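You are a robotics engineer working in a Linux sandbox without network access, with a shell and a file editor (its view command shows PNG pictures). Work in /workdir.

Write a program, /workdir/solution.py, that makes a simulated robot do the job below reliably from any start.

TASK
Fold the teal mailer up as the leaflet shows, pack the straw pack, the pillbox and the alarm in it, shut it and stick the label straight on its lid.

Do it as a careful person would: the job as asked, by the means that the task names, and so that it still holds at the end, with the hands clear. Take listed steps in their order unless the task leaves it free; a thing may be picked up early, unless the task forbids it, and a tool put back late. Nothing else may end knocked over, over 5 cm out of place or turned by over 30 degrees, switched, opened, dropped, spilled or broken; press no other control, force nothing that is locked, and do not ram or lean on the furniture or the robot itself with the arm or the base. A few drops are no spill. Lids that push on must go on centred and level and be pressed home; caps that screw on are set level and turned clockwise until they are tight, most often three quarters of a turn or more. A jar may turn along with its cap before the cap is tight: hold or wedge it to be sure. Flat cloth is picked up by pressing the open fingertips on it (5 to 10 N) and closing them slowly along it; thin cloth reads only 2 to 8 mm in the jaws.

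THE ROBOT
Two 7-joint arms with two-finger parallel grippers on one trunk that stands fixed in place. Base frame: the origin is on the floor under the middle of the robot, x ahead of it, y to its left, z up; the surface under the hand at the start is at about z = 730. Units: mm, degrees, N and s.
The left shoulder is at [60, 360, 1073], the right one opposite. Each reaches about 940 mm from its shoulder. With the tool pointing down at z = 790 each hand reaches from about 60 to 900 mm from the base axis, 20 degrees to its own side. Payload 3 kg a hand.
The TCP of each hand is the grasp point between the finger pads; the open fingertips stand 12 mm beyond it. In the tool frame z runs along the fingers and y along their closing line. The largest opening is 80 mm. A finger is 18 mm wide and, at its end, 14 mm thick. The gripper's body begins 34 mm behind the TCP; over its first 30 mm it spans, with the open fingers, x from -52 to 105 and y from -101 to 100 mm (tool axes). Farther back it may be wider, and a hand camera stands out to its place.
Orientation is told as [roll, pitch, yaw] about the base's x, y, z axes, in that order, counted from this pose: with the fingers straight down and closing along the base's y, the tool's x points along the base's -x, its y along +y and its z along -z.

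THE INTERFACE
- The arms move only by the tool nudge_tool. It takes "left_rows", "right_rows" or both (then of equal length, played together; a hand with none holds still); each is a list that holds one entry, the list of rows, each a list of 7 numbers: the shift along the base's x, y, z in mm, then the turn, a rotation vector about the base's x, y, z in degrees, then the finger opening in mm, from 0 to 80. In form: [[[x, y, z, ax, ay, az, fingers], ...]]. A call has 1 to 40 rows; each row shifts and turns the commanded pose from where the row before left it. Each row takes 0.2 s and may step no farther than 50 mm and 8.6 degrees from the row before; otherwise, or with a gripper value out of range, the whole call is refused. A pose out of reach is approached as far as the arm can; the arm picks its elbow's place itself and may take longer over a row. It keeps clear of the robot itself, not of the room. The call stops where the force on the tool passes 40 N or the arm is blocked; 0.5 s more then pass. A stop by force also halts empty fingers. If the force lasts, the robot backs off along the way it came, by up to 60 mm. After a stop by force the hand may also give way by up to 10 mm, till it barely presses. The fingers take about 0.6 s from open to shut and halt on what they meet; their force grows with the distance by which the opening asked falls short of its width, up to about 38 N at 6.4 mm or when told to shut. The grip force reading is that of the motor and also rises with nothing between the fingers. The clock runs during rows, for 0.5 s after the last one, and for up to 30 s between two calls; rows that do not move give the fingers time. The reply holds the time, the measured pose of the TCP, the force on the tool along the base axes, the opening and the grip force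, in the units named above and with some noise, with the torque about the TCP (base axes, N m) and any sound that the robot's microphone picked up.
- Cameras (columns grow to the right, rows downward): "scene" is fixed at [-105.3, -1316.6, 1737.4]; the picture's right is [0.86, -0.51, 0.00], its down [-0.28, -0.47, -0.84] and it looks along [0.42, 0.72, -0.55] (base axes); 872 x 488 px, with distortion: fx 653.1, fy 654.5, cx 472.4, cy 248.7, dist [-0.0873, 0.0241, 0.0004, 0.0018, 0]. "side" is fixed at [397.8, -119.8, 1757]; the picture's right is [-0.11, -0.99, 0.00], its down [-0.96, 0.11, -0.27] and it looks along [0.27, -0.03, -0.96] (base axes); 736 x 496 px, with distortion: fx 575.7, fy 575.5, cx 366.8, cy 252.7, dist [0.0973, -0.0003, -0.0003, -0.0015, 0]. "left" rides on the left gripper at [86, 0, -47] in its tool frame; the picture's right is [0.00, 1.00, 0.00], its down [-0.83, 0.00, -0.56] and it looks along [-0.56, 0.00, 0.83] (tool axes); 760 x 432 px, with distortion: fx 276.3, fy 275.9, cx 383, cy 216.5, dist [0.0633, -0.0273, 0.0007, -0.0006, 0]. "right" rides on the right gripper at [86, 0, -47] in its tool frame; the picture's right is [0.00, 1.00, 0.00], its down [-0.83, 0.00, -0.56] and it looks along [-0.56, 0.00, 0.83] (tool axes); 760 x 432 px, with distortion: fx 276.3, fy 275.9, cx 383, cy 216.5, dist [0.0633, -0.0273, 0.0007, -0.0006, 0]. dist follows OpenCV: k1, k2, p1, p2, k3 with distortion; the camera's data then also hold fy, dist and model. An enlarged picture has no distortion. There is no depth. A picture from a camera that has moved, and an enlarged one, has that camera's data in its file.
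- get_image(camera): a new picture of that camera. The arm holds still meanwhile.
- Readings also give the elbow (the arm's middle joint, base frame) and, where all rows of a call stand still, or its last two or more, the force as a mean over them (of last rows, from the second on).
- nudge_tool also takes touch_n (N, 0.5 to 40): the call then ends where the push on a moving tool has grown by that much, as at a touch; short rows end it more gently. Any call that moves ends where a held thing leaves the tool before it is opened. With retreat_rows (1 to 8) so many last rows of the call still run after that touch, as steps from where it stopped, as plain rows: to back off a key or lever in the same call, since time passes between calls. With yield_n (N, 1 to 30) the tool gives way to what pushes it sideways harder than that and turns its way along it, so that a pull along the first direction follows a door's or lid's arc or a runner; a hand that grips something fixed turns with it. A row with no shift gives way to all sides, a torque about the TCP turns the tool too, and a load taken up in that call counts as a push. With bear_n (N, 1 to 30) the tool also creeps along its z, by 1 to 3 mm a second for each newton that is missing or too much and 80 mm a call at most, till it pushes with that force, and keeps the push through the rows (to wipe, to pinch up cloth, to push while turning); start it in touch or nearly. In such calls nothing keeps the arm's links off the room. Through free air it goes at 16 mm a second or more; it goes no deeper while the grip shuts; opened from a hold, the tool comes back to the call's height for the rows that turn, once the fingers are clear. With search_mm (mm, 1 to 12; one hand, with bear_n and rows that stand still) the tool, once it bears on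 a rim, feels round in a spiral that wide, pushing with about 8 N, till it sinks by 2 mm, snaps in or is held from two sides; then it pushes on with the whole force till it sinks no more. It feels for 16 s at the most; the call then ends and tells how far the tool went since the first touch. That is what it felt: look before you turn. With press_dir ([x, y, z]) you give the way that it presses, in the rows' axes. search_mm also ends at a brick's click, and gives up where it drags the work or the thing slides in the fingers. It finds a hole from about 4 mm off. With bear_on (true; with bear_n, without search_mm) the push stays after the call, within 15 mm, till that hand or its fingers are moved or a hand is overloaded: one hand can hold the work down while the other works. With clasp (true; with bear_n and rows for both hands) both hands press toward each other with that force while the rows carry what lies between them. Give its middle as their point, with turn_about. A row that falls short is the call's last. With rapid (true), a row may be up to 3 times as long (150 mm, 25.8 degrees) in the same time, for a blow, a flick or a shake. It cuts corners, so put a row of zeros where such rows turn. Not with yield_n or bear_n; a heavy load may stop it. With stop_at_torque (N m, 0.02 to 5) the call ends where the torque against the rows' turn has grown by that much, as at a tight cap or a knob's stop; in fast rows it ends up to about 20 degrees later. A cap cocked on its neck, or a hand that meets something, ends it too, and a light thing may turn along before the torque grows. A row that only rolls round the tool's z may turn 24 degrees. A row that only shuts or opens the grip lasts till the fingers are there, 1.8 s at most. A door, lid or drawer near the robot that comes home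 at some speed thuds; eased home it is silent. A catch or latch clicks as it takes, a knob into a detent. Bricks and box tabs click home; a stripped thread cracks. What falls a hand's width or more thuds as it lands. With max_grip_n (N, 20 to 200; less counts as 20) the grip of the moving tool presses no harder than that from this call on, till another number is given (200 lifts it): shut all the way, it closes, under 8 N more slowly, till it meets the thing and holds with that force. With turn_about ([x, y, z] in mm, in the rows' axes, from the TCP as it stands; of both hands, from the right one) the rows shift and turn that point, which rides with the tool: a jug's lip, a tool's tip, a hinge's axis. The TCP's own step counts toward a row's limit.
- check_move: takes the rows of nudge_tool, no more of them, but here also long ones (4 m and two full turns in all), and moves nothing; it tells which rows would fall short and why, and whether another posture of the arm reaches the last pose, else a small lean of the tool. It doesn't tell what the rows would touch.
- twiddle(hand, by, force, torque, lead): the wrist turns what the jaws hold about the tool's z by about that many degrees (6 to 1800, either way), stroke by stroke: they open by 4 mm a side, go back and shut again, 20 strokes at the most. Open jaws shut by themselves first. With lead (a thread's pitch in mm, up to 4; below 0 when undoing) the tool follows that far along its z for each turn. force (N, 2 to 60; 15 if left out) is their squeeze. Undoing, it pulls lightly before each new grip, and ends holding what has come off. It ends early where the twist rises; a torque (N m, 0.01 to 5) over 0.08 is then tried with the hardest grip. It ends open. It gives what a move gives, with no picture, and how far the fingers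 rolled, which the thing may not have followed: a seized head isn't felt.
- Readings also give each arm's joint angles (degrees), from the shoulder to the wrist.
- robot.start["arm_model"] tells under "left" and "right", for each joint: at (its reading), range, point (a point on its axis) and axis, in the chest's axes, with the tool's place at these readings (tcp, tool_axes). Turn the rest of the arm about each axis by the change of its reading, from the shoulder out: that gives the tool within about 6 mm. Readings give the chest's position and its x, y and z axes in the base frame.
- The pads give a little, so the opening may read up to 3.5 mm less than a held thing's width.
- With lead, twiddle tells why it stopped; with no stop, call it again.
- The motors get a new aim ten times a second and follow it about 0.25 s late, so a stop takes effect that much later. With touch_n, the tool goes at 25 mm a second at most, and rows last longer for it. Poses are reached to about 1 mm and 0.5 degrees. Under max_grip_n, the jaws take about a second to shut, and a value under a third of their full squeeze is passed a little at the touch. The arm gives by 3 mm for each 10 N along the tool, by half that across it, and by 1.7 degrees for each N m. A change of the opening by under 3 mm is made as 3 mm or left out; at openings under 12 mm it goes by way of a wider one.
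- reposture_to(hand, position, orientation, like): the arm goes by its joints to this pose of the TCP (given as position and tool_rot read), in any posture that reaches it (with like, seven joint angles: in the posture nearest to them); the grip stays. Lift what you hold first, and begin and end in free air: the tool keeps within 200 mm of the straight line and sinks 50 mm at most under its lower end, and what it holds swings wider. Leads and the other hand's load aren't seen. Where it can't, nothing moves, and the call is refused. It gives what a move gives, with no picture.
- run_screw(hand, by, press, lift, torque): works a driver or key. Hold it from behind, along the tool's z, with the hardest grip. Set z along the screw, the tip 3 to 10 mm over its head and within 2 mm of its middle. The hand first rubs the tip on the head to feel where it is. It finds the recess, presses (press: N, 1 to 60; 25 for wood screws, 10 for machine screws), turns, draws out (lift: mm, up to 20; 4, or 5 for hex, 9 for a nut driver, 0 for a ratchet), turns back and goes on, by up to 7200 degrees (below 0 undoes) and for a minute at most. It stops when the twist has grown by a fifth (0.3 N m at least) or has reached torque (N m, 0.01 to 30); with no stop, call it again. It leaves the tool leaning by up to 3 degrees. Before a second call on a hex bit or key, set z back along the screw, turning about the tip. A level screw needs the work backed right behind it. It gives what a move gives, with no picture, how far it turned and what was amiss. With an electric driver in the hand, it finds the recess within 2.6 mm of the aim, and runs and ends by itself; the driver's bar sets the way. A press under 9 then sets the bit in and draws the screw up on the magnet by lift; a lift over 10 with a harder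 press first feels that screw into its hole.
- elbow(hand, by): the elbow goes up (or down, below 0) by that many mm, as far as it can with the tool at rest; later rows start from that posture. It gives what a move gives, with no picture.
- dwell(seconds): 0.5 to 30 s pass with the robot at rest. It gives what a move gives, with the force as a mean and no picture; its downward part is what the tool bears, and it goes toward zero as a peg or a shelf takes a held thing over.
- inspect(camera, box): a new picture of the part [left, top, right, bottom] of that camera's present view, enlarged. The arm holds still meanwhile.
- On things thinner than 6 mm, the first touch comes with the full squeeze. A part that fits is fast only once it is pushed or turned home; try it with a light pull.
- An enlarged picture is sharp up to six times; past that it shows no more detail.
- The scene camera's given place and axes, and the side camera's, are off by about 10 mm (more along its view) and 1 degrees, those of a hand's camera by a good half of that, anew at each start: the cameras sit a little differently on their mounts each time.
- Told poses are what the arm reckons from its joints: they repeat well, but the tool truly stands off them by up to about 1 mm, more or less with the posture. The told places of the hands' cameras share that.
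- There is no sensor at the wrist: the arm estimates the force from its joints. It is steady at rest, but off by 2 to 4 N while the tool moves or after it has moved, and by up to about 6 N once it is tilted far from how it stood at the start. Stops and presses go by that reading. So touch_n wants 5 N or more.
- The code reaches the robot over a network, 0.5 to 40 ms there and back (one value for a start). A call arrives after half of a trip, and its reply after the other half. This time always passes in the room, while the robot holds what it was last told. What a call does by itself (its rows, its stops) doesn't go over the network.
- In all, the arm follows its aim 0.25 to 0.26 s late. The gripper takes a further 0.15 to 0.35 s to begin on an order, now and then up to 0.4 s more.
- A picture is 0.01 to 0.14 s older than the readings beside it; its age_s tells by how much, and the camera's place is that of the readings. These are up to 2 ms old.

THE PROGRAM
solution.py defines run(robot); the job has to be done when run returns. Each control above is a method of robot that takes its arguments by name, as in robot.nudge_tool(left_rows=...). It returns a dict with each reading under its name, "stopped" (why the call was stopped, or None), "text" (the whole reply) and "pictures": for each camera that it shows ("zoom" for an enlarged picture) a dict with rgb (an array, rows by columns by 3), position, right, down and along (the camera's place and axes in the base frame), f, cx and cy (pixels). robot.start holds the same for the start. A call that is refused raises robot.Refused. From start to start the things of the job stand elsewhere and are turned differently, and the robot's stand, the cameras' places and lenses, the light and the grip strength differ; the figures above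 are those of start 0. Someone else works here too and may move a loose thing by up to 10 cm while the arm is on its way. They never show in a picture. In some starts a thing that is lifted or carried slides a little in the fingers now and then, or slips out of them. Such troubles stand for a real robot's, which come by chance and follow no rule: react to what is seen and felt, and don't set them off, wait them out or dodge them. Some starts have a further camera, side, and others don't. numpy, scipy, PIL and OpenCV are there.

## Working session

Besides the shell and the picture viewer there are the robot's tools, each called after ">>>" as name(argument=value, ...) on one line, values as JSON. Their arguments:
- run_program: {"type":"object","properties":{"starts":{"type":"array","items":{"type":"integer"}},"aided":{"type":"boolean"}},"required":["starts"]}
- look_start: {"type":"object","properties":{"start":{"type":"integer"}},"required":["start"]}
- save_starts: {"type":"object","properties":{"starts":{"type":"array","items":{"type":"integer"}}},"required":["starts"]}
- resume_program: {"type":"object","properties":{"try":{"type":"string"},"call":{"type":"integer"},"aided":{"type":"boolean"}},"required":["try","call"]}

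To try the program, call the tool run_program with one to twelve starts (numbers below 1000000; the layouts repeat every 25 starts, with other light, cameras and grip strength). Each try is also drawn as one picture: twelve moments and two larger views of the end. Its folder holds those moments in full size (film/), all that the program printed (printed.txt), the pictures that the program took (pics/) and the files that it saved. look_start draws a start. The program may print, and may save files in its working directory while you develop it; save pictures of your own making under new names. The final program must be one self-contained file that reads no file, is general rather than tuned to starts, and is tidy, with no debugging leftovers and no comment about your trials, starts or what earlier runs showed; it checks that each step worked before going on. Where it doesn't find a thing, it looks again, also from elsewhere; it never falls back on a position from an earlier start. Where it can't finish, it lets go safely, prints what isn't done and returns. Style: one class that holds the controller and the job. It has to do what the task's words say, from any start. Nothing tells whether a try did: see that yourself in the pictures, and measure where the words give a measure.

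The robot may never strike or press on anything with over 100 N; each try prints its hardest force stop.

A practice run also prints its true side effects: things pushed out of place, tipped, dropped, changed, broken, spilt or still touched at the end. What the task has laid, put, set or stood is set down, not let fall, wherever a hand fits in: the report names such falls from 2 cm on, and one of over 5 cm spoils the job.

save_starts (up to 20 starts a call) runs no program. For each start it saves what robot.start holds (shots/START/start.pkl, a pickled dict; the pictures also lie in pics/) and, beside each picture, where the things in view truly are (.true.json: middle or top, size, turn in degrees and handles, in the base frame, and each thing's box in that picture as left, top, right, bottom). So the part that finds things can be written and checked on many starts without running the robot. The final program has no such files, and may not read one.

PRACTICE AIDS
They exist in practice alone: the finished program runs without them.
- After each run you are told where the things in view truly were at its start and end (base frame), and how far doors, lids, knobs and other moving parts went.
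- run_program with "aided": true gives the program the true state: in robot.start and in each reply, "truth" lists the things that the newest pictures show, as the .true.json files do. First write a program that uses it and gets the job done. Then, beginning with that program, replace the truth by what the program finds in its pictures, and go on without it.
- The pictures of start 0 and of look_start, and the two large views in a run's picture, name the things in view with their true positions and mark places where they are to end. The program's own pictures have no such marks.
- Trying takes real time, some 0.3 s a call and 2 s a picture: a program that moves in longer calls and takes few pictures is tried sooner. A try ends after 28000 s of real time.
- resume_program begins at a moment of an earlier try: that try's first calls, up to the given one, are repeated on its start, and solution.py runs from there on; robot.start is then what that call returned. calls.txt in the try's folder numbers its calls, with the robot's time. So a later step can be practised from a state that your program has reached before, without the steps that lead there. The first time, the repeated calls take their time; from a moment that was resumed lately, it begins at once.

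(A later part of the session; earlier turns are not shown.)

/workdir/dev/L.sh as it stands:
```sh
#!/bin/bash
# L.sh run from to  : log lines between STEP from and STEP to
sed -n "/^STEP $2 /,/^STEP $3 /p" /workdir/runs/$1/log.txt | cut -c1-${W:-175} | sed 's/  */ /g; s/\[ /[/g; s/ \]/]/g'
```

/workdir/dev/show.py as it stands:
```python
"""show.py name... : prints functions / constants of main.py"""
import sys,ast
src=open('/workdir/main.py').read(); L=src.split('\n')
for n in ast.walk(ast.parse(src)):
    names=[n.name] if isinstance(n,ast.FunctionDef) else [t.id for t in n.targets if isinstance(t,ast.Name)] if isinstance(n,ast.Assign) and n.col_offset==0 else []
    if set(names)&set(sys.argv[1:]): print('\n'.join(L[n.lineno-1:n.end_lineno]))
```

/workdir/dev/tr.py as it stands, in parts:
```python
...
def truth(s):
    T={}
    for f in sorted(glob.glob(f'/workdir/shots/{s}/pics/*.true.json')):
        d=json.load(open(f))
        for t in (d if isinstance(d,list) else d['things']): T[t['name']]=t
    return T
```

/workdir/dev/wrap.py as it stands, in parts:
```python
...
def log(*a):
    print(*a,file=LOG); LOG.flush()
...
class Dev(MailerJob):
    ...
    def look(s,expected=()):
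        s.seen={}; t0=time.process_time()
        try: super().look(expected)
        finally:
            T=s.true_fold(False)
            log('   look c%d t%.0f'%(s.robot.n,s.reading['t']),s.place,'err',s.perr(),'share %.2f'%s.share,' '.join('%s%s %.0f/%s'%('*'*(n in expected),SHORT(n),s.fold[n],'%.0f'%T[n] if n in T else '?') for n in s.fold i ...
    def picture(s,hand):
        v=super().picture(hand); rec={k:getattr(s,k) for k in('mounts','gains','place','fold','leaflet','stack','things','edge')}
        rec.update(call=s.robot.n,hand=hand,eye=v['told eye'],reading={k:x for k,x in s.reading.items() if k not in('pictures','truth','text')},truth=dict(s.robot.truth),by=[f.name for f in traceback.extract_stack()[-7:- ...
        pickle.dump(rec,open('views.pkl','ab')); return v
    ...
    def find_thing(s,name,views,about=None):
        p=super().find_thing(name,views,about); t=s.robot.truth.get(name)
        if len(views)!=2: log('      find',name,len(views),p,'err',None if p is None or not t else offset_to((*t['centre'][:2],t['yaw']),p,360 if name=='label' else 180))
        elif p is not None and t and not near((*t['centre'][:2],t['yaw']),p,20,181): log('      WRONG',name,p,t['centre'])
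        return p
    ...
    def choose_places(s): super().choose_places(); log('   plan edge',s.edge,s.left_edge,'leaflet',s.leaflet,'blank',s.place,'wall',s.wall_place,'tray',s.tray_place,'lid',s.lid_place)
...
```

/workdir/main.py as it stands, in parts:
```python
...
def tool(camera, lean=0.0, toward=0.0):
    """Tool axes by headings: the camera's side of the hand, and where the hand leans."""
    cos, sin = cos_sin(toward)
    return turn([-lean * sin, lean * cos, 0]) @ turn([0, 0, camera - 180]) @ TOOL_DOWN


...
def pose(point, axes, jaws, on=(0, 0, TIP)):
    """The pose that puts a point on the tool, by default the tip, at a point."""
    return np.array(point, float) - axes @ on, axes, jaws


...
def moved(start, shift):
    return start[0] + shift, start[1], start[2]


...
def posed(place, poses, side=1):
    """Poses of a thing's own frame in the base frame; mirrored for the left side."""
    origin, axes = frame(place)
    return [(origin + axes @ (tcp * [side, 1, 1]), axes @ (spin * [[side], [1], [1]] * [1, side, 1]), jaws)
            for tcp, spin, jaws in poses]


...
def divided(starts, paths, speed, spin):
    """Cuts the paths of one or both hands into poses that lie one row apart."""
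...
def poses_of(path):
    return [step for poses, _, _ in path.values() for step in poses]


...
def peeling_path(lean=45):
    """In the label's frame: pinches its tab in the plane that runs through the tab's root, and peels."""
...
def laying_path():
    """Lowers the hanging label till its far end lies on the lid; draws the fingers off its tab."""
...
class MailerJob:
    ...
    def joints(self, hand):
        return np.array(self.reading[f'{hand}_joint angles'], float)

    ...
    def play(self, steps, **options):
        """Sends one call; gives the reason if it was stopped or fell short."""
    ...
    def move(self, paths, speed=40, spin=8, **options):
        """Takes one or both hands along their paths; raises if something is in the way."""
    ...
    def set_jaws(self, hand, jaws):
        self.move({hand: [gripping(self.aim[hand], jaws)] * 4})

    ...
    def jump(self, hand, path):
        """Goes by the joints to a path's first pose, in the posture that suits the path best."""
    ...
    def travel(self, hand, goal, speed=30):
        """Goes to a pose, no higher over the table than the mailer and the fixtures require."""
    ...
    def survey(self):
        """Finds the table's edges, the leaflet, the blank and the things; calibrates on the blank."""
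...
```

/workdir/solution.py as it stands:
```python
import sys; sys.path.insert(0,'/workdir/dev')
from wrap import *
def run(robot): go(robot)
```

```bash
cd /workdir; cp main.py dev/main_085.py; python dev/tally.py 085; W=200 dev/L.sh 085_start19 18 20; grep -h -B6 -A4 INTERR runs/085_start20/log.txt | cut -c1-200 | head -40;  W=200 dev/L.sh 085_start16 1 3
```

```text
085_start135 err [ 0.1 -0.2  0. ] 5:bw,rfe | 7:bw,lfe
085_start14 err [0.2 0.2 0. ] 5:bw,rfe | 7:bw,lfe
085_start16 err [ 0.3 -0.1  0. ] 2:fw,fw I2 F3 B2 push9 | 5:bw,rfe | 7:bw,lfe | 18:R
085_start19 err [-0.2 -0.7  0.1] 5:bw,rfe | 7:bw,lfe | 13:I1 | 18:I1 F2 | 19:FAILED
085_start20 err [-0.8 -0.4  0. ] 2:push3 | 3:bw,bw I1 F3 | 5:bw,rfe | 7:bw,lfe | 15:I1
085_start21 err [ 1.4 -1.3  0.1] 5:bw,rfe | 7:bw,lfe
085_start22 err [0.6 0.2 0.1] 2:push3 | 5:bw,rfe | 7:bw,lfe
085_start24 err [-0.2 -0.1 -0.2] 5:bw,rfe | 7:bw,lfe
STEP 18 stick the label on call 522 t 1145.3
 find label 1 [549. -455. -94.5] err [1. 0. 0.5]
 STOP call 528 stopped in row 1 (right hand): the force on the tool passed its limit at 40 N (the readings are from after the stop); the commande
 INTERRUPTED stopped in row 1 (right hand): the force on the tool passed its limit at 40 N (the readings are from ['lay_label:2167', 'peel_label:2148', 'move:1075']
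 at c528 r[453 45 83] e[0 0 0] F[-2 -1 -1] g11/0 [-0.6 -0.6 -0.1] llw 94 
 look c531 t1162 [480.2 -0.9 -90.1] err [-0.4 -0.2 0.1] share 0.93 fw 90/89 bw 90/91 *l 127/92 *tf 88/88 riw 90/86 rlw 96/93 llw 98/94 cpu 1
 label [122. -175.8 40.5] (array([455. , 66.3, 75.]), np.float64(-6.934817776768568), 2, [803.0, 807.0])
STEP 19 smooth the label down call 531 t 1161.5
 feel c535 l[21 28 66] e[0 0 3] F[-3 0 6] g0/31 [-0.7 -0.6 0.2] l 92 riw 86 
 bear c536 l[21 28 66] e[0 0 3] F[-4 -1 8] g0/31 [-0.7 -0.6 0.2] l 92 riw 86 
 feel c541 l[21 7 66] e[0 -1 2] F[-1 1 5] g0/31 [-0.3 -0.5 -0.] l 92 riw 86 
 bear c542 l[21 7 65] e[0 0 3] F[-3 0 9] g0/31 [-0.3 -0.5 -0.] l 92 riw 86 
 feel c547 l[21 -12 65] e[0 0 1] F[-1 1 4] g0/31 [-0.3 -0.5 -0.] l 92 riw 86 
 bear c548 l[21 -12 64] e[0 0 3] F[-3 0 10] g0/31 [0. 0.2 -0.1] l 92 riw 86 
 feel c553 l[21 -29 64] e[0 1 1] F[-2 1 2] g0/31 [0. 0.2 -0.1] l 92 riw 86 
 bear c554 l[22 -29 63] e[0 0 3] F[-1 1 8] g0/31 [0. 0.2 -0.1] l 92 riw 86 
 feel c559 l[-30 -39 65] e[0 1 2] F[-2 0 5] g0/31 [-0.5 0.1 -0.] l 92 llw 94 
 bear c560 l[-30 -39 65] e[0 0 5] F[-4 -2 14] g0/31 [-0.5 0.1 -0.] l 92 llw 94 
 look c566 t1210 [480.2 -1.1 -90.1] err [-0.6 -0.2 0.1] share 0.91 fw 90/89 bw 90/91 *l 127/92 *tf 88/88 riw 90/86 rlw 93/93 llw 97/94 cpu 1
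 label [-127. -92. 38.1] (array([454.8, 66.3, 75.]), np.float64(-6.930314344564181), 2, [803.0, 807.0])
FAILED smooth the label down RuntimeError('the label does not lie straight on the lid')
END call 567 t 1211.8 real 1957
      pinch c132 r F[-1  0  0] [-0.6  0.5 -0.2] lfe -7 rfe -7  
      approach c134 l[-127  214  134] e[2 1 0] F[ 3 -1  3] g80/0 r F[-1  0  0] [-0.8  0.7  0.1] lfe -7 rfe -7  
      STOP call 135 stopped in row 8 (right hand): the held thing left the tool; the commanded pose is now the measured one
      enter c137 l[-80 173 116] e[2 1 1] F[2 1 3] g80/0 r F[-1 -1  0] [3.  4.9 0.5] fw 81 rfe -7 lfe -7  
      pinch c138 l[-80 173 116] e[2 1 1] F[2 1 2] g0/20 r F[-1  0  0] [3.  4.9 0.5] fw 81 rfe -7 lfe -7  
      STOP call 139 stopped in row 27 (right hand): the force on the tool passed its limit at 49 N (the readings are from after the stop); the command
   INTERRUPTED stopped in row 27 (right hand): the force on the tool passed its limit at 49 N (the readings are fro ['action:1996', 'move:1075']
      at c139 l[-100  112  109] e[0 0 0] F[ 2 -1  2] g0/19 r F[-1 -1  3] [-0.3  9.  -0.2] fw 77 lfe -7 rfe -7  
      STOP call 144 stopped in row 3 (right hand): the force on the tool passed its limit at 53 N (the readings are from after the stop); the commande
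      feel c144 r F[-1 -1  3] [-0.5  9.3 -0.2] fw 73 lfe -7 rfe -7 bw -0  
   look c150 t321 [428.    3.7 -79. ] err [-0.9 -0.3 -0.1] share 0.78 fw 70/68 *bw 0/-0 *l -1/0 rfe 0/-7 lfe 0/-7 cpu 1
--
      find alarm 1 [448. 484.  91.] err [ 1. -3.  2.]
      find alarm 1 [449.  482.2  89. ] err [ 2.  -4.8  0. ]
      feel c506 l[-442  -44    8] e[0 1 0] F[0 0 1] g58/0 [-0.6 -0.8  0.4]   
      feel c508 l[-442  -45   19] e[ 1  1 -1] F[ 1 -1 -2] g39/25 [-0.6 -0.8  0.4]   
      STOP call 509 stopped in row 15 (left hand): the held thing left the tool; the commanded pose is now the measured one
      SOUND call 509 heard: thud
   INTERRUPTED the item slipped out of the fingers ['in_place:1955', 'pack:1848', 'check_hold:1798']
      at c510 l[  0 -30 129] e[ 0  0 -1] F[ 0 -1  0] g0/17 [-0.6 -1.   0.2]   
   look c514 t1133 [501.4  40.3 -89. ] err [-1.2 -0.4  0.2] share 0.94 fw 91/90 bw 90/90 l -60/-61 tf 70/69 rlw 96/93 llw 98/95 cpu 1
      find alarm 4 [465.8 238.   89. ] err [-1.2 -3.   0. ]
   packed alarm False (array([-201.3,  -30.8,    7. ]), np.float64(-2.024232669644732), 0)
STEP 1 make room call 13 t 14.3
 plan edge 284.0 632.0 leaflet [774. 112. -106.] blank [386.7 33.5 -81.] wall [354. -20. -90.] tray [540 160 -90] lid [500 60 -90]
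 look c16 t45 [386.7 33.3 -81.] err [0.3 -0.2 -0.] share 1.00 cpu 1
 find straw pack 1 [495.8 495.5 -2.2] err [1.8 -0.5 -0.2]
 find straw pack 1 [495.8 495.5 -2.] err [1.8 -0.5 0.]
 feel c23 l[-439 179 9] e[0 -1 1] F[-1 -2 2] g54/0 [0.4 0.3 0.] 
 feel c25 l[-439 179 20] e[0 -1 0] F[-1 -1 0] g34/27 [0.4 0.3 0.] 
 park straw pack [495.8 495.5 -2.] -> [694. 507. 270.]
 feel c27 l[-420 377 15] e[0 0 0] F[0 -2 1] g34/27 [0.1 0.4 -0.4] 
 feel c28 l[-420 377 9] e[0 -1 0] F[-1 -3 2] g34/27 [0.1 0.4 -0.4] 
 look c33 t83 [386.7 33.4 -81.] err [0.4 -0.3 -0.] share 1.00 cpu 1
 find pillbox 1 [432. 361. 140.] err [0. 1. 1.]
 find pillbox 1 [432. 360. 139.] err [0. 0. 0.]
 feel c42 l[-315 96 8] e[0 0 0] F[-1 0 1] g50/0 [0.6 0.3 0.3] 
 feel c44 l[-316 95 20] e[0 0 0] F[-1 -1 -1] g31/27 [0.6 0.3 0.3] 
 park pillbox [432. 360. 139.] -> [424. 532. 90.]
 feel c46 l[-487 115 15] e[0 1 0] F[-2 -2 0] g31/26 [0.2 0.3 -0.4] 
 STOP call 47 stopped in row 2 (left hand): the force on the tool changed by as much as was asked; the commanded pose now lies on the row's line
 feel c47 l[-487 115 8] e[0 0 0] F[0 0 -1] g31/27 [0.2 0.3 -0.4] 
 look c52 t119 [386.6 33. -81.1] err [-0.1 -0.1 0.] share 1.00 cpu 1
 find alarm 1 [469. 257.2 139.] err [1. -0.8 -2.]
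 find alarm 1 [468. 258. 139.] err [0. 0. -2.]
 feel c59 l[-210 116 8] e[0 0 0] F[0 -1 -1] g58/0 [0.2 0.5 0.3] 
 feel c61 l[-210 115 19] e[0 0 -1] F[-2 1 -2] g40/27 [0.2 0.5 0.3] 
 park alarm [468. 258. 139.] -> [694. 257. 90.]
 feel c63 l[-174 338 15] e[0 0 0] F[-2 0 0] g39/27 [0. 0.4 0.1] 
 STOP call 64 stopped in row 2 (left hand): the force on the tool changed by as much as was asked; the commanded pose now lies on the row's line
 feel c64 l[-174 338 8] e[0 0 0] F[-2 0 2] g39/27 [0. 0.4 0.1] 
 look c69 t152 [386.7 33.3 -81.] err [0.3 -0.3 -0.] share 1.00 cpu 1
STEP 2 raise the front wall call 69 t 151.8
 push [386.7 33.3 -81.] -> [394. 40. -90.]
 felt {'left': np.float64(-0.0), 'right': np.float64(-0.0)} [8.2, 6.7]
 z [1.4 1.3] [0.3 -0.2 -0.]
 z [2. 2.] [0.3 -0.1 -0.]
 pushed c81 l[-154 74 3] e[-1 1 0] F[-2 -1 0] g0/22 r[154 -74 3] e[1 -1 0] F[1 0 -1] g0/21 [0.5 -2.2 1.8] 
 look c86 t182 [391.7 40. -88.3] err [0.5 0.3 0.2] share 1.00 cpu 1
 push [391.7 40. -88.3] -> [354. -20. -90.]
 STOP call 92 stopped in row 6 (left hand): the force on the tool passed its limit at 40 N (the readings are from after the stop); the commanded
 felt {'left': np.float64(-0.1), 'right': np.float64(0.1)} [7.2, 10.6]
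 z [2.1 1.5] [0.5 0.1 0.1]
 z [1.1 1.2] [0.5 0.1 0.1]
 pushed c97 l[-154 74 2] e[-1 1 0] F[0 -1 -1] g0/0 r[152 -73 3] e[-1 1 1] F[2 0 -2] g0/21 [-0.5 4.6 1.3] 
 look c102 t208 [370.7 0.8 -88.3] err [0.3 0.3 0.1] share 1.00 cpu 1
 push [370.7 0.8 -88.3] -> [394. 40. -89.1]
 STOP call 105 stopped in row 1 (right hand): the arm was blocked (arm near the robot's body); the commanded pose is now the measured one
 INTERRUPTED stopped in row 1 (right hand): the arm was blocked (arm near the robot's body); the commanded pose i ['push_blank:1885', 'move:1075']
 at c105 l[-159 79 75] e[0 0 0] F[-1 0 0] g0/21 r[158 -80 73] e[0 0 0] F[3 1 0] g0/21 [0.3 0.5 0.1] ROOM 4
 look c108 t218 [370.3 -1.4 -88.2] err [-1.8 0.8 0.1] share 0.84 cpu 1
 push [370.3 -1.4 -88.2] -> [394. 40. -90.]
 STOP call 113 stopped in row 7 (left hand): the force on the tool passed its limit at 40 N (the readings are from after the stop); the commanded
 STOP call 114 stopped in row 1 (left hand): the force on the tool passed its limit at 40 N (the readings are from after the stop); the commanded
 felt {'left': np.float64(-0.0), 'right': np.float64(-0.0)} [1.0, -0.6]
 z [1.5 2.3] [-1.8 0.6 0.]
 z [1.8 1.2] [-1.8 0.6 0.]
 pushed c118 l[-153 74 3] e[0 0 0] F[-2 -1 0] g0/0 r[153 -74 3] e[0 -1 0] F[2 1 0] g0/21 [2.1 -2.5 -0.3] 
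 look c123 t241 [391.2 38.7 -90.1] err [0.7 0.3 -0.2] share 1.00 cpu 1
 push [391.2 38.7 -90.1] -> [354. -20. -90.]
 felt {'left': np.float64(0.1), 'right': np.float64(-0.0)} [9.0, 7.1]
 z [1.4 2.2] [0.8 0.3 -0.2]
 z [1.6 0.7] [0.8 0.3 -0.2]
 pushed c132 l[-154 73 3] e[-1 -1 0] F[-2 0 1] g0/21 r[154 -73 3] e[1 1 0] F[2 1 1] g0/19 [0.1 5.1 1.5] 
 look c137 t263 [371.1 0. -88.5] err [0.5 0.4 0.] share 1.00 cpu 1
 push [371.1 0. -88.5] -> [394. 40. -89.3]
 felt {'left': np.float64(-0.0), 'right': np.float64(-0.0)} [10.7, 11.9]
 z [1.1 1.5] [0.6 0.4 0.]
 z [1.8 1.2] [0.6 0.4 0.]
 pushed c146 l[-154 74 3] e[-1 0 1] F[-2 0 0] g0/18 r[153 -74 3] e[0 0 0] F[2 2 -1] g0/18 [2. -1.2 -0.7] 
 look c151 t287 [392.7 38.6 -90.] err [0.6 0.3 0.] share 1.00 cpu 1
 push [392.7 38.6 -90.] -> [354. -20. -90.]
 felt {'left': np.float64(-0.0), 'right': np.float64(-0.0)} [10.6, 9.0]
 z [0.9 1.1] [0.6 0.1 0.]
 z [1.8 0.6] [0.6 0.1 0.]
 pushed c161 l[-154 74 3] e[-1 1 0] F[1 -1 2] g0/21 r[153 -73 3] e[0 1 0] F[2 -1 -1] g0/20 [-0.4 7.2 1.9] 
 look c166 t313 [374.4 -0. -88.2] err [-0.1 -0.4 0.1] share 1.00 cpu 1
 push [374.4 -0. -88.2] -> [394. 40. -90.]
 felt {'left': np.float64(0.1), 'right': np.float64(-0.0)} [9.6, 12.0]
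 z [0.9 0.9] [0.1 -0.3 0.1]
 z [1.3 0.6] [0.1 -0.3 0.1]
 pushed c175 l[-154 73 3] e[-1 0 0] F[-2 -1 0] g0/21 r[153 -75 3] e[0 -1 0] F[2 2 0] g0/21 [2.6 -1.5 -0.9] 
 look c180 t340 [392.9 37.8 -90.9] err [0.3 -0.3 -0.] share 1.00 cpu 1
 INTERRUPTED the blank does not get to the edge of the table ['action:1982', 'bring_blank:1906']
 at c180 [0.3 -0.3 -0.] 
 look c183 t342 [392.8 38. -90.9] err [0.5 -0.3 0.] share 1.00 *fw 1/0 cpu 1
 push [392.8 38. -90.9] -> [354. -20. -90.]
 felt {'left': np.float64(0.1), 'right': np.float64(-0.2)} [6.1, 8.9]
 z [2.8 1.2] [0.5 -0.3 0.]
 z [2. 1.] [0.5 -0.3 0.]
 z [1.5 1.9] [1.2 4. -1.3]
 pushed c195 l[-157 -69 2] e[2 0 0] F[-1 0 -1] g0/13 r[159 69 2] e[1 0 0] F[1 0 0] g0/20 [0.5 5. -1.2] 
 look c200 t372 [359.3 -20.7 -91.3] err [-0.2 -0.4 0.1] share 1.00 fw 1/0 cpu 1
 feel c208 r F[3 -4 6] [-0.2 0.1 -0.2] 
 bear c209 r F[5 -8 24] [-0.2 0.1 -0.2] 
 approach c211 l[-58 -88 21] e[0 0 0] F[-2 0 -1] g80/0 r F[6 -8 25] [-0.2 -0.1 0.] 
 touch c212 l[-59 -73 6] e[-1 -2 0] F[-2 -4 0] g80/2 r F[6 -6 24] [-0.3 0.9 -0.5] 
 lift c213 l[-58 -13 55] e[0 -1 0] F[-4 -6 2] g80/2 r F[5 -3 23] [-1.3 4.1 -1.4] fw 84 
 bend c214 l[-58 5 31] e[0 -2 3] F[-2 -6 11] g31/1 r F[4 -4 26] [-1.3 4.1 -1.4] rfe -14 lfe -13 fw 142 
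 leave c216 l[-59 -52 101] e[-1 0 -1] F[0 -1 2] g30/0 r F[1 -2 20] [-1.3 4.6 -1.2] rfe -8 fw 85 lfe -8 
 look c221 t429 [363.7 -19.3 -92.7] err [0.7 0.3 -0.3] share 0.91 *fw 85/85 rfe 0/-8 lfe 0/-8 cpu 1
STEP 3 raise the back wall call 221 t 428.9
```

```bash
cd /workdir; cat src/g_plan.py; python dev/show.py between caging POCKETS near
```

```text
    # ------------------------------------------------------------------------ planning

    def item_points(self, name):
        return block_points(self.things[name], THINGS[name][0])

    def in_way(self, sweep):
        return [name for name in self.loose_items() if sweep_gap(sweep, self.item_points(name)) < 12]

    def sweep_cost(self, sweep):
        """High for coming near the leaflet or the feeder; low for items, which can be moved."""
        return 3 * max(0, 40 - sweep_gap(sweep, self.fixtures)) + 6 * len(self.in_way(sweep))

    def reach_cost(self, place, stage):
        return 3 * max(0, *(overreach(self.arms[hand], posed(place, stage[side], side)) + 10
                            for side, hand in SIDES.items()))

    def lid_sweep(self, place):
        return working(place, LID_STAGE) + sliding(TRAY_BOXES[1:], place, place)

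    def tray_sweep(self, place):
        return working(place, TRAY_STAGE) + sliding(TRAY_BOXES, place, place)

    def wall_sweep(self, place):
        return (working(place, WALL_STAGE) + sliding(BLANK_BOXES, place, place)
                + sliding(TRAY_BOXES, place, self.tray_place))

    def whole_sweep(self, route):
        return (sliding(BLANK_BOXES, *route) + self.wall_sweep(self.wall_place)
                + self.tray_sweep(self.tray_place) + self.lid_sweep(self.lid_place))

    def overhang(self, place):
        """How far the front wall juts out over the table's edge where it is hooked."""
        return self.edge - placed(place, (-49, -111))[0]

    def choose_places(self):
        """Where to raise the front and back walls, where to finish the tray, and where the rest."""
        def lid_cost(place):
            return (self.reach_cost(place, LID_STAGE) + self.sweep_cost(self.lid_sweep(place))
                    + 0.08 * abs(place[0] - 530) + 0.06 * abs(place[1]))

        def tray_cost(place):
            return (self.reach_cost(place, TRAY_STAGE) + self.sweep_cost(self.tray_sweep(place))
                    + 0.3 * shortfall(place[0], 540) + 0.06 * abs(place[1]) + 8 * any(place != self.lid_place))

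        def wall_cost(place):
            return (self.reach_cost(place, WALL_STAGE) + self.sweep_cost(self.wall_sweep(place))
                    + 0.4 * (place[2] + 90) + 0.3 * abs(self.overhang(place) - 40)
                    + 0.03 * abs(place[1] - self.place[1]) + 0.03 * abs(place[1]))

        places = [np.array([max(460, self.edge + 75) + x, y, -90])
                  for x in range(0, 101, 20) for y in range(-140, 161, 20)]
        self.lid_place = min(places, key=lid_cost)
        self.tray_place = min(places, key=tray_cost)
        places = [np.array([self.edge + x, y, yaw]) for x in range(40, 111, 10)
                  for y in range(-180, 161, 20) for yaw in range(-90, -49, 10)]
        self.wall_place = min((place for place in places if 30 <= self.overhang(place) <= 75
                               and blank_supported(place, self.edge)), key=wall_cost)

    def blank_route(self):
        """The places by which the blank gets to the table's edge: straight, or turning on the way."""
        def cost(route):
            legs = [offset_to(*leg) for leg in zip(route, route[1:])]
            passed = [place for leg in zip(route, route[1:]) for place in between(*leg)][3:]
            return (self.sweep_cost(sliding(BLANK_BOXES, *route)) + 8 * len(legs)
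                    + sum(0.03 * np.hypot(x, y) for x, y, _ in legs)
                    + 20 * sum(not blank_supported(place, self.edge) for place in passed))

        start, goal = self.place, self.wall_place
        swing = offset_to(start, goal)[2]
        routes = [[start, goal]] + [[start, np.array([self.edge + x, y, start[2] + part * swing]), goal]
                                    for x in range(70, 231, 40) for y in range(-160, 161, 40) for part in (0, 0.5, 1)]
        routes.sort(key=cost)
        return next((route for route in routes[:60] if all(map(self.can_push, route, route[1:]))), routes[0])

    def can_push(self, start, goal):
        way = between(start, goal)
        while len(way) > 1:
            count, _ = self.cage_plan(way)
            if count < min(4, len(way)):
                return False
            way = way[count - 1:]
        return True

    def cage_plan(self, way):
        """How many places of a way the hands can take the blank through; their corners and cameras."""
        def reach(hand, corner, camera):
            count, worst = 0, 0
            for place in way:
                step = posed(place, [caging(corner, camera, out=5)])
                turned, gap = abs(heading(hand, step[0][1])), box_gap(HAND_BOXES, step, self.fixtures)
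                if (turned > 110 or gap < 10 or overreach(self.arms[hand], step) > 8
                        or (step[0][0][1] - place[1]) * self.arms[hand]['sign'] > -42):
                    break
                count, worst = count + 1, max(worst, turned + 4 * shortfall(gap, 30))
            return count, -worst, camera

        plans = []
        for corner in np.array([(1, 1), (1, -1), (-1, 1), (-1, -1)]):
            corners = dict(zip(HANDS, (corner, -corner)))
            best = {hand: max(reach(hand, corners[hand], camera) for camera in (0, 90, 180, 270)) for hand in HANDS}
            long_lever = corner.prod() * (way[-1][2] - way[0][2]) < 0
            plans.append((min(best[hand][0] for hand in HANDS), long_lever,
                          {hand: (corners[hand], best[hand][2]) for hand in HANDS}))
        count, _, cage = max(plans, key=lambda plan: plan[:2])
        return count, cage

    def grip_cost(self, name, place, grip, around):
        """How badly the left hand gets at an item that lies at a place."""
        goal = posed(place, [grip])[0]
        poses = [goal, lifted(goal, 40), lifted(goal, 120)]
        turned = abs(heading('left', goal[1]))
        return (6 * max(0, overreach(self.arms['left'], poses) + 2) + 0.05 * turned + max(0, turned - 125)
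                + 4 * max(0, 6 - box_gap(HAND_BOXES, poses, around)))

    def surroundings(self, name):
        return np.vstack([self.fixtures, mailer_points(self.place, self.fold)]
                         + [self.item_points(other) for other in self.loose_items() if other != name])

    def best_grip(self, name):
        around, place = self.surroundings(name), self.things[name]

        def cost(way):
            swing = turn_between(self.aim['left'][1], posed(place, [way[0]])[0][1])
            return way[2] + self.grip_cost(name, place, way[0], around) + 0.03 * np.linalg.norm(swing)

        return min(grips_for(name), key=cost)

    def parking_place(self, name, grip, sweep):
        """A place for an item that is out of the way, and where it can be gripped for packing."""
        size, around = THINGS[name][0], self.surroundings(name)

        def cost(place):
            points = block_points(place, size)
            crowd = box_gap(np.array([block_corners(size)[[0, 6]]]), [(*frame(place), 0)], around)
            return (3 * max(0, 35 - sweep_gap(sweep, points)) + 2 * max(0, 45 - crowd)
                    + 3 * max(0, self.edge + 30 - points[:, 0].min(), points[:, 1].max() + 30 - self.left_edge)
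                    + self.grip_cost(name, place, grip, around) + 0.2 * max(0, place[0] - 700)
                    + 0.02 * np.hypot(*offset_to(self.things[name], place)[:2]))

        places = [np.array([x, y, yaw]) for x in np.arange(self.edge + 50, 800, 30)
                  for y in np.arange(self.left_edge - 50, 100, -25) for yaw in (0, 90, 180, 270)]
        return min((place for place in places if abs(heading('left', frame(place)[1] @ grip[1])) < 100), key=cost)
def near(start, goal, distance, angle, period=360):
    x, y, yaw = offset_to(start, goal, period)
    return np.hypot(x, y) < distance and abs(yaw) < angle
def between(start, goal):
    """Places a few mm and degrees apart that lead from one place to another."""
    offset = offset_to(start, goal)
    count = int(max(np.hypot(*offset[:2]) / 12, abs(offset[2]) / 3)) + 2
    return list(start + np.linspace(0, 1, count)[:, None] * offset)
def caging(corner, camera, z=0.8, out=0):
    """Shut fingertips in a corner of the blank's outline, between an ear and a side."""
    tip = np.array((153, 63.5) if camera % 180 else (148, 68.5)) + out
    return pose((*corner * tip, z), tool(camera), 0)
```

```bash
cd /workdir/dev; cat > x_label.py <<'E'
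from wrap import *
class X(Dev):
    def status(s,*a): pass
    def run(j):
        j.survey(); j.choose_places(); j.look(); rng=np.random.default_rng(2)
        j.travel('right', posed(j.things['label'], [pose((0, -40, 190), tool(0), 0)])[0])
        seen=j.find_thing('label',[j.picture('right')]); laying=posed(j.lid_place,poses_of(laying_path()))
        path=peeling_path(); j.jump('right',posed(seen,poses_of(path))+laying); log('q',j.joints('right'))
        for n in range(16):
            lean=(45,52)[n%2]; path=peeling_path(lean); d=np.r_[0,rng.uniform(-2.5,2.5),rng.uniform(-1,1)]*(n>1)
            P=lambda k:posed(seen,[moved(p,d) for p in path[k][0]])
            try:
                j.move({'right':P('approach')[n>0:]},20); j.move({'right':P('enter')},4); F0=np.array(j.reading['right_wrist_force'])
                r=j.play(divided(j.aim,{'right':P('pinch')},4,8)); F=np.array(j.reading['right_wrist_force'])-F0
                t=j.robot.truth['label']; log(n,lean,d,'STOP' if r else '',F,j.reading['right_gripper_width'],t['centre'],t['yaw'],t['tilt'])
                j.set_jaws('right',50); j.move({'right':P('enter')+P('approach')[1:]},4)
            except RuntimeError as e: log('ERR',str(e)[:80])
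E
printf "import sys; sys.path.insert(0,'/workdir/dev')\nfrom x_label import *\ndef run(robot): go(robot,0,1,None,X)\n" > ../solution.py
```

```text
(no output)
```

>>> run_program(starts=[19,17], aided=true)

```text
start 19: the program ran to its end; ended at 231 s after 99 calls; force stops 0; side effects: kit label is still touched; picture: runs/086_start19/film.png
truly, at the start (base frame, mm): teal mailer middle [475.0, -145.0, 731.0], turned -88.0 degrees; straw pack middle [620.0, 138.0, 738.0], turned 83.0 degrees; teal mailer inside top [479.0, -145.0, 733.0], turned -88.0 degrees; pillbox middle [767.0, 230.0, 738.0], turned 57.0 degrees; alarm middle [470.0, 303.0, 737.0], turned 95.0 degrees; label middle [548.0, -455.0, 805.0], turned -95.0 degrees; label feeder middle [591.0, -459.0, 767.0], turned -95.0 degrees; teal mailer right back ear middle [561.0, -255.0, 731.0], turned to 0.0 degrees (shut 90.0, open 0.0); teal mailer right lid wing middle [643.0, -244.0, 731.0], turned to 0.0 degrees (shut 90.0, open 0.0); teal mailer left inner wall middle [467.0, 48.0, 731.0], turned to -0.0 degrees (shut 90.0, open 0.0); teal mailer right inner wall middle [483.0, -339.0, 731.0], turned to -0.0 degrees (shut 90.0, open 0.0); teal mailer right wall top middle [481.0, -305.0, 731.0], turned to -0.0 degrees (shut 90.0, open 0.0); teal mailer right outer wall middle [480.0, -270.0, 731.0], turned to -0.0 degrees (shut 90.0, open 0.0); teal mailer left wall top middle [468.0, 14.0, 731.0], turned to -0.0 degrees (shut 90.0, open 0.0); teal mailer back wall middle [558.0, -142.0, 731.0], turned to -0.0 degrees (shut 90.0, open 0.0); teal mailer lid middle [639.0, -139.0, 731.0], turned to -0.0 degrees (shut 90.0, open 0.0)
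truly, at the end (base frame, mm): teal mailer middle [475.0, -145.0, 731.0], turned -88.0 degrees; straw pack middle [620.0, 138.0, 738.0], turned 83.0 degrees; teal mailer inside top [479.0, -145.0, 733.0], turned -88.0 degrees; pillbox middle [767.0, 230.0, 738.0], turned 57.0 degrees; alarm middle [470.0, 303.0, 737.0], turned 95.0 degrees; label middle [488.0, -450.0, 807.0], turned -94.0 degrees; label feeder middle [589.0, -458.0, 767.0], turned -94.0 degrees; teal mailer right inner wall middle [483.0, -339.0, 731.0], turned to -0.0 degrees (shut 90.0, open 0.0); teal mailer right wall top middle [481.0, -305.0, 731.0], turned to -0.0 degrees (shut 90.0, open 0.0); teal mailer right outer wall middle [480.0, -270.0, 731.0], turned to -0.0 degrees (shut 90.0, open 0.0); teal mailer right front ear middle [398.0, -261.0, 731.0], turned to -0.0 degrees (shut 90.0, open 0.0); teal mailer right back ear middle [561.0, -255.0, 731.0], turned to 0.0 degrees (shut 90.0, open 0.0); teal mailer left wall top middle [468.0, 14.0, 731.0], turned to -0.0 degrees (shut 90.0, open 0.0); teal mailer left inner wall middle [467.0, 48.0, 731.0], turned to -0.0 degrees (shut 90.0, open 0.0); teal mailer left outer wall middle [470.0, -20.0, 731.0], turned to -0.0 degrees (shut 90.0, open 0.0); teal mailer right lid wing middle [643.0, -244.0, 731.0], turned to 0.0 degrees (shut 90.0, open 0.0)
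truly, parts that move: teal mailer right back ear turns from 90 (shut) to 0 (open) degrees: 0 at the start, 0 to 0 on the way, 0 at the end; teal mailer right lid wing turns from 90 (shut) to 0 (open) degrees: 0 at the start, 0 to 0 on the way, 0 at the end; teal mailer left inner wall turns from 90 (shut) to 0 (open) degrees: -0 at the start, -0 to -0 on the way, -0 at the end; teal mailer right inner wall turns from 90 (shut) to 0 (open) degrees: -0 at the start, -0 to -0 on the way, -0 at the end; teal mailer right wall top turns from 90 (shut) to 0 (open) degrees: -0 at the start, -0 to -0 on the way, -0 at the end; teal mailer right outer wall turns from 90 (shut) to 0 (open) degrees: -0 at the start, -0 to -0 on the way, -0 at the end; teal mailer left wall top turns from 90 (shut) to 0 (open) degrees: -0 at the start, -0 to -0 on the way, -0 at the end; teal mailer back wall turns from 90 (shut) to 0 (open) degrees: -0 at the start, -0 to -0 on the way, -0 at the end
(partial run: steps 0..0 only)

start 17: the program ran to its end; ended at 215 s after 101 calls; force stops 0; side effects: kit label is still touched; picture: runs/086_start17/film.png
truly, at the start (base frame, mm): teal mailer middle [469.0, -168.0, 731.0], turned -135.0 degrees; straw pack middle [446.0, 132.0, 738.0], turned -14.0 degrees; teal mailer inside top [472.0, -171.0, 733.0], turned -135.0 degrees; pillbox middle [647.0, 236.0, 738.0], turned 92.0 degrees; alarm middle [611.0, 102.0, 737.0], turned 12.0 degrees; label middle [529.0, -496.0, 805.0], turned -121.0 degrees; teal mailer tuck flap middle [642.0, -338.0, 731.0], turned to -0.0 degrees (shut 90.0, open 0.0); teal mailer lid middle [586.0, -283.0, 731.0], turned to -0.0 degrees (shut 90.0, open 0.0); teal mailer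 right lid wing middle [513.0, -358.0, 731.0], turned to 0.0 degrees (shut 90.0, open 0.0); teal mailer back wall middle [529.0, -226.0, 731.0], turned to -0.0 degrees (shut 90.0, open 0.0); teal mailer left lid wing middle [660.0, -208.0, 731.0], turned to 0.0 degrees (shut 90.0, open 0.0); label feeder middle [566.0, -518.0, 767.0], turned -121.0 degrees; teal mailer right back ear middle [448.0, -305.0, 731.0], turned to 0.0 degrees (shut 90.0, open 0.0); teal mailer left back ear middle [606.0, -145.0, 731.0], turned to 0.0 degrees (shut 90.0, open 0.0); teal mailer right outer wall middle [382.0, -257.0, 731.0], turned to -0.0 degrees (shut 90.0, open 0.0); teal mailer right wall top middle [357.0, -282.0, 731.0], turned to -0.0 degrees (shut 90.0, open 0.0)
truly, at the end (base frame, mm): teal mailer middle [469.0, -168.0, 731.0], turned -135.0 degrees; straw pack middle [446.0, 132.0, 738.0], turned -14.0 degrees; teal mailer inside top [472.0, -171.0, 733.0], turned -135.0 degrees; pillbox middle [647.0, 236.0, 738.0], turned 92.0 degrees; alarm middle [611.0, 102.0, 737.0], turned 12.0 degrees; label middle [470.0, -462.0, 792.0], turned -121.0 degrees; label feeder middle [566.0, -518.0, 767.0], turned -121.0 degrees; teal mailer right lid wing middle [513.0, -358.0, 731.0], turned to 0.0 degrees (shut 90.0, open 0.0); teal mailer right back ear middle [448.0, -305.0, 731.0], turned to 0.0 degrees (shut 90.0, open 0.0); teal mailer tuck flap middle [642.0, -338.0, 731.0], turned to -0.0 degrees (shut 90.0, open 0.0); teal mailer right inner wall middle [333.0, -306.0, 731.0], turned to -0.0 degrees (shut 90.0, open 0.0); teal mailer lid middle [586.0, -283.0, 731.0], turned to -0.0 degrees (shut 90.0, open 0.0); teal mailer right wall top middle [357.0, -282.0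, 731.0], turned to -0.0 degrees (shut 90.0, open 0.0); teal mailer right outer wall middle [382.0, -257.0, 731.0], turned to -0.0 degrees (shut 90.0, open 0.0); teal mailer back wall middle [529.0, -226.0, 731.0], turned to -0.0 degrees (shut 90.0, open 0.0); teal mailer left front ear middle [490.0, -30.0, 731.0], turned to -0.0 degrees (shut 90.0, open 0.0)
truly, parts that move: teal mailer tuck flap turns from 90 (shut) to 0 (open) degrees: -0 at the start, -0 to -0 on the way, -0 at the end; teal mailer lid turns from 90 (shut) to 0 (open) degrees: -0 at the start, -0 to -0 on the way, -0 at the end; teal mailer right lid wing turns from 90 (shut) to 0 (open) degrees: 0 at the start, 0 to 0 on the way, 0 at the end; teal mailer back wall turns from 90 (shut) to 0 (open) degrees: -0 at the start, -0 to -0 on the way, -0 at the end; teal mailer left lid wing turns from 90 (shut) to 0 (open) degrees: 0 at the start, 0 to 0 on the way, 0 at the end; teal mailer right back ear turns from 90 (shut) to 0 (open) degrees: 0 at the start, 0 to 0 on the way, 0 at the end; teal mailer left back ear turns from 90 (shut) to 0 (open) degrees: 0 at the start, 0 to 0 on the way, 0 at the end; teal mailer right outer wall turns from 90 (shut) to 0 (open) degrees: -0 at the start, -0 to -0 on the way, -0 at the end
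(partial run: steps 0..0 only)
```

```bash
cd /workdir; for n in 19 17; do sed -n '/find label 1/,$p' runs/086_start$n/log.txt | cut -c1-150; done
```

```text
      find label 1 [ 549.  -454.8  -94. ] err [1.  0.2 1. ]
q [  52.7  -59.1  -96.   162.4 -138.3   31.3  -13.9]
0 45 [ 0. -0. -0.]  [-1.4  0.6  9. ] 0.2 [556.0, -455.0, 814.0] -94.0 0
1 52 [ 0.  0. -0.]  [3.3 0.2 3.3] 0.5 [548.0, -454.0, 821.0] -93.0 37
2 45 [0.  0.5 0.5]  [-1.9  1.4 -0.5] 0.5 [551.0, -454.0, 816.0] -93.0 5
3 52 [ 0.  -1.6 -0.9]  [ 2.4 -0.6  9.8] 0.2 [550.0, -454.0, 821.0] -94.0 38
4 45 [ 0.  -1.1  0.3]  [4.9 0.5 8.8] 0.8 [562.0, -455.0, 813.0] -95.0 0
5 52 [ 0.   0.3 -0.7]  [ 1.2 -1.8 -1.2] 9.0 [557.0, -455.0, 821.0] -95.0 17
6 45 [ 0.  -0.3  0.3]  [3.3 0.2 2.9] 18.8 [541.0, -453.0, 814.0] -95.0 44
7 52 [ 0.  -0.4  0.3]  [ 0.6 -1.2  7.4] 10.0 [539.0, -453.0, 810.0] -95.0 37
8 45 [0.  2.3 0.4]  [ 3.5 -3.  11.6] 4.0 [540.0, -454.0, 812.0] -95.0 38
9 52 [ 0.  -0.5 -0.6]  [ 4.6 -4.2  9.8] 0.8 [540.0, -453.0, 807.0] -94.0 29
10 45 [ 0.  -0.8  0. ]  [ 6.1 -2.6 10. ] 1.2 [539.0, -453.0, 809.0] -94.0 31
11 52 [0.  2.  0.6]  [ 3.6 -2.5  8.9] 0.5 [542.0, -454.0, 808.0] -94.0 31
12 45 [ 0.  -0.9  0.8]  [ 4.4 -3.1 11.4] 1.0 [538.0, -453.0, 810.0] -94.0 35
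13 52 [ 0.  -0.1  0.4]  [ 3.2 -1.8  9.8] 0.5 [539.0, -453.0, 808.0] -94.0 31
14 45 [ 0.  -2.  -0.8]  [ 2.6 -1.4  9.9] 1.2 [537.0, -453.0, 810.0] -94.0 31
15 52 [ 0.  -1.5  0.8]  [ 4.7 -2.3 10.3] 0.5 [538.0, -453.0, 808.0] -94.0 30
END call 99 t 230.5 real 249
      find label 1 [ 529. -496. -121.] err [0. 0. 0.]
      REFUSED posture right [  8.7  -3.8 -23.7 146.1  -2.9  37.4 -70.1] [  57.6  -58.8  -86.2  168.4 -132.    59.5   13. ]
      posture right [  9  -4 -24 146  -3  37 -70] -> [  58  -59  -86  168 -132   59   13] miss 129
      REFUSED posture right [  8.7  -3.8 -23.7 146.1  -2.9  37.4 -70.1] [  57.5  -66.7  -89.   169.3 -133.9   65.2    8. ]
      posture right [  9  -4 -24 146  -3  37 -70] -> [  58  -67  -89  169 -134   65    8] miss 131
q [ -50.3  -10.5   38.4  157.5 -145.4   14.7   74.1]
0 45 [ 0. -0. -0.]  [-1.3 -0.2  2.7] 0.3 [533.0, -498.0, 815.0] -121.0 0
1 52 [ 0.  0. -0.]  [ 3.7  0.3 -0.8] 0.3 [526.0, -494.0, 816.0] -121.0 9
2 45 [0.  0.5 0.5]  [ 0.4 -1.3  2. ] 0.9 [525.0, -493.0, 820.0] -121.0 18
3 52 [ 0.  -1.6 -0.9]  [ 0.2 -0.2  6.1] 1.2 [520.0, -490.0, 820.0] -121.0 21
4 45 [ 0.  -1.1  0.3]  [ 1.3 -2.6 11.1] 0.6 [515.0, -488.0, 824.0] -121.0 42
5 52 [ 0.   0.3 -0.7]  [-2.4  0.6 -0.2] 0.3 [503.0, -482.0, 800.0] -122.0 40
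6 45 [ 0.  -0.3  0.3]  [-4.1  2.1  0. ] 0.3 [504.0, -482.0, 803.0] -121.0 46
7 52 [ 0.  -0.4  0.3]  [-3.8  2.3 -0.7] 0.3 [502.0, -482.0, 801.0] -122.0 40
8 45 [0.  2.3 0.4]  [-6.4  3.6  0.1] 0.3 [505.0, -482.0, 803.0] -121.0 47
9 52 [ 0.  -0.5 -0.6]  [-2.8  0.4  1.2] 0.3 [502.0, -481.0, 802.0] -121.0 39
10 45 [ 0.  -0.8  0. ]  [-3.5  2.4  0. ] 0.3 [504.0, -482.0, 804.0] -121.0 46
11 52 [0.  2.  0.6]  [-5.1  3.2  0.1] 0.3 [503.0, -481.0, 802.0] -121.0 40
12 45 [ 0.  -0.9  0.8]  [-3.5  2.5  1.1] 0.3 [504.0, -482.0, 805.0] -121.0 46
13 52 [ 0.  -0.1  0.4]  [-3.7  2.  -0.7] 0.3 [502.0, -481.0, 802.0] -120.0 39
14 45 [ 0.  -2.  -0.8]  [-1.4  2.3  0.3] 0.3 [504.0, -482.0, 804.0] -120.0 46
15 52 [ 0.  -1.5  0.8]  [-3.   1.9 -0.1] 0.3 [502.0, -481.0, 803.0] -121.0 39
END call 101 t 215.3 real 235
```

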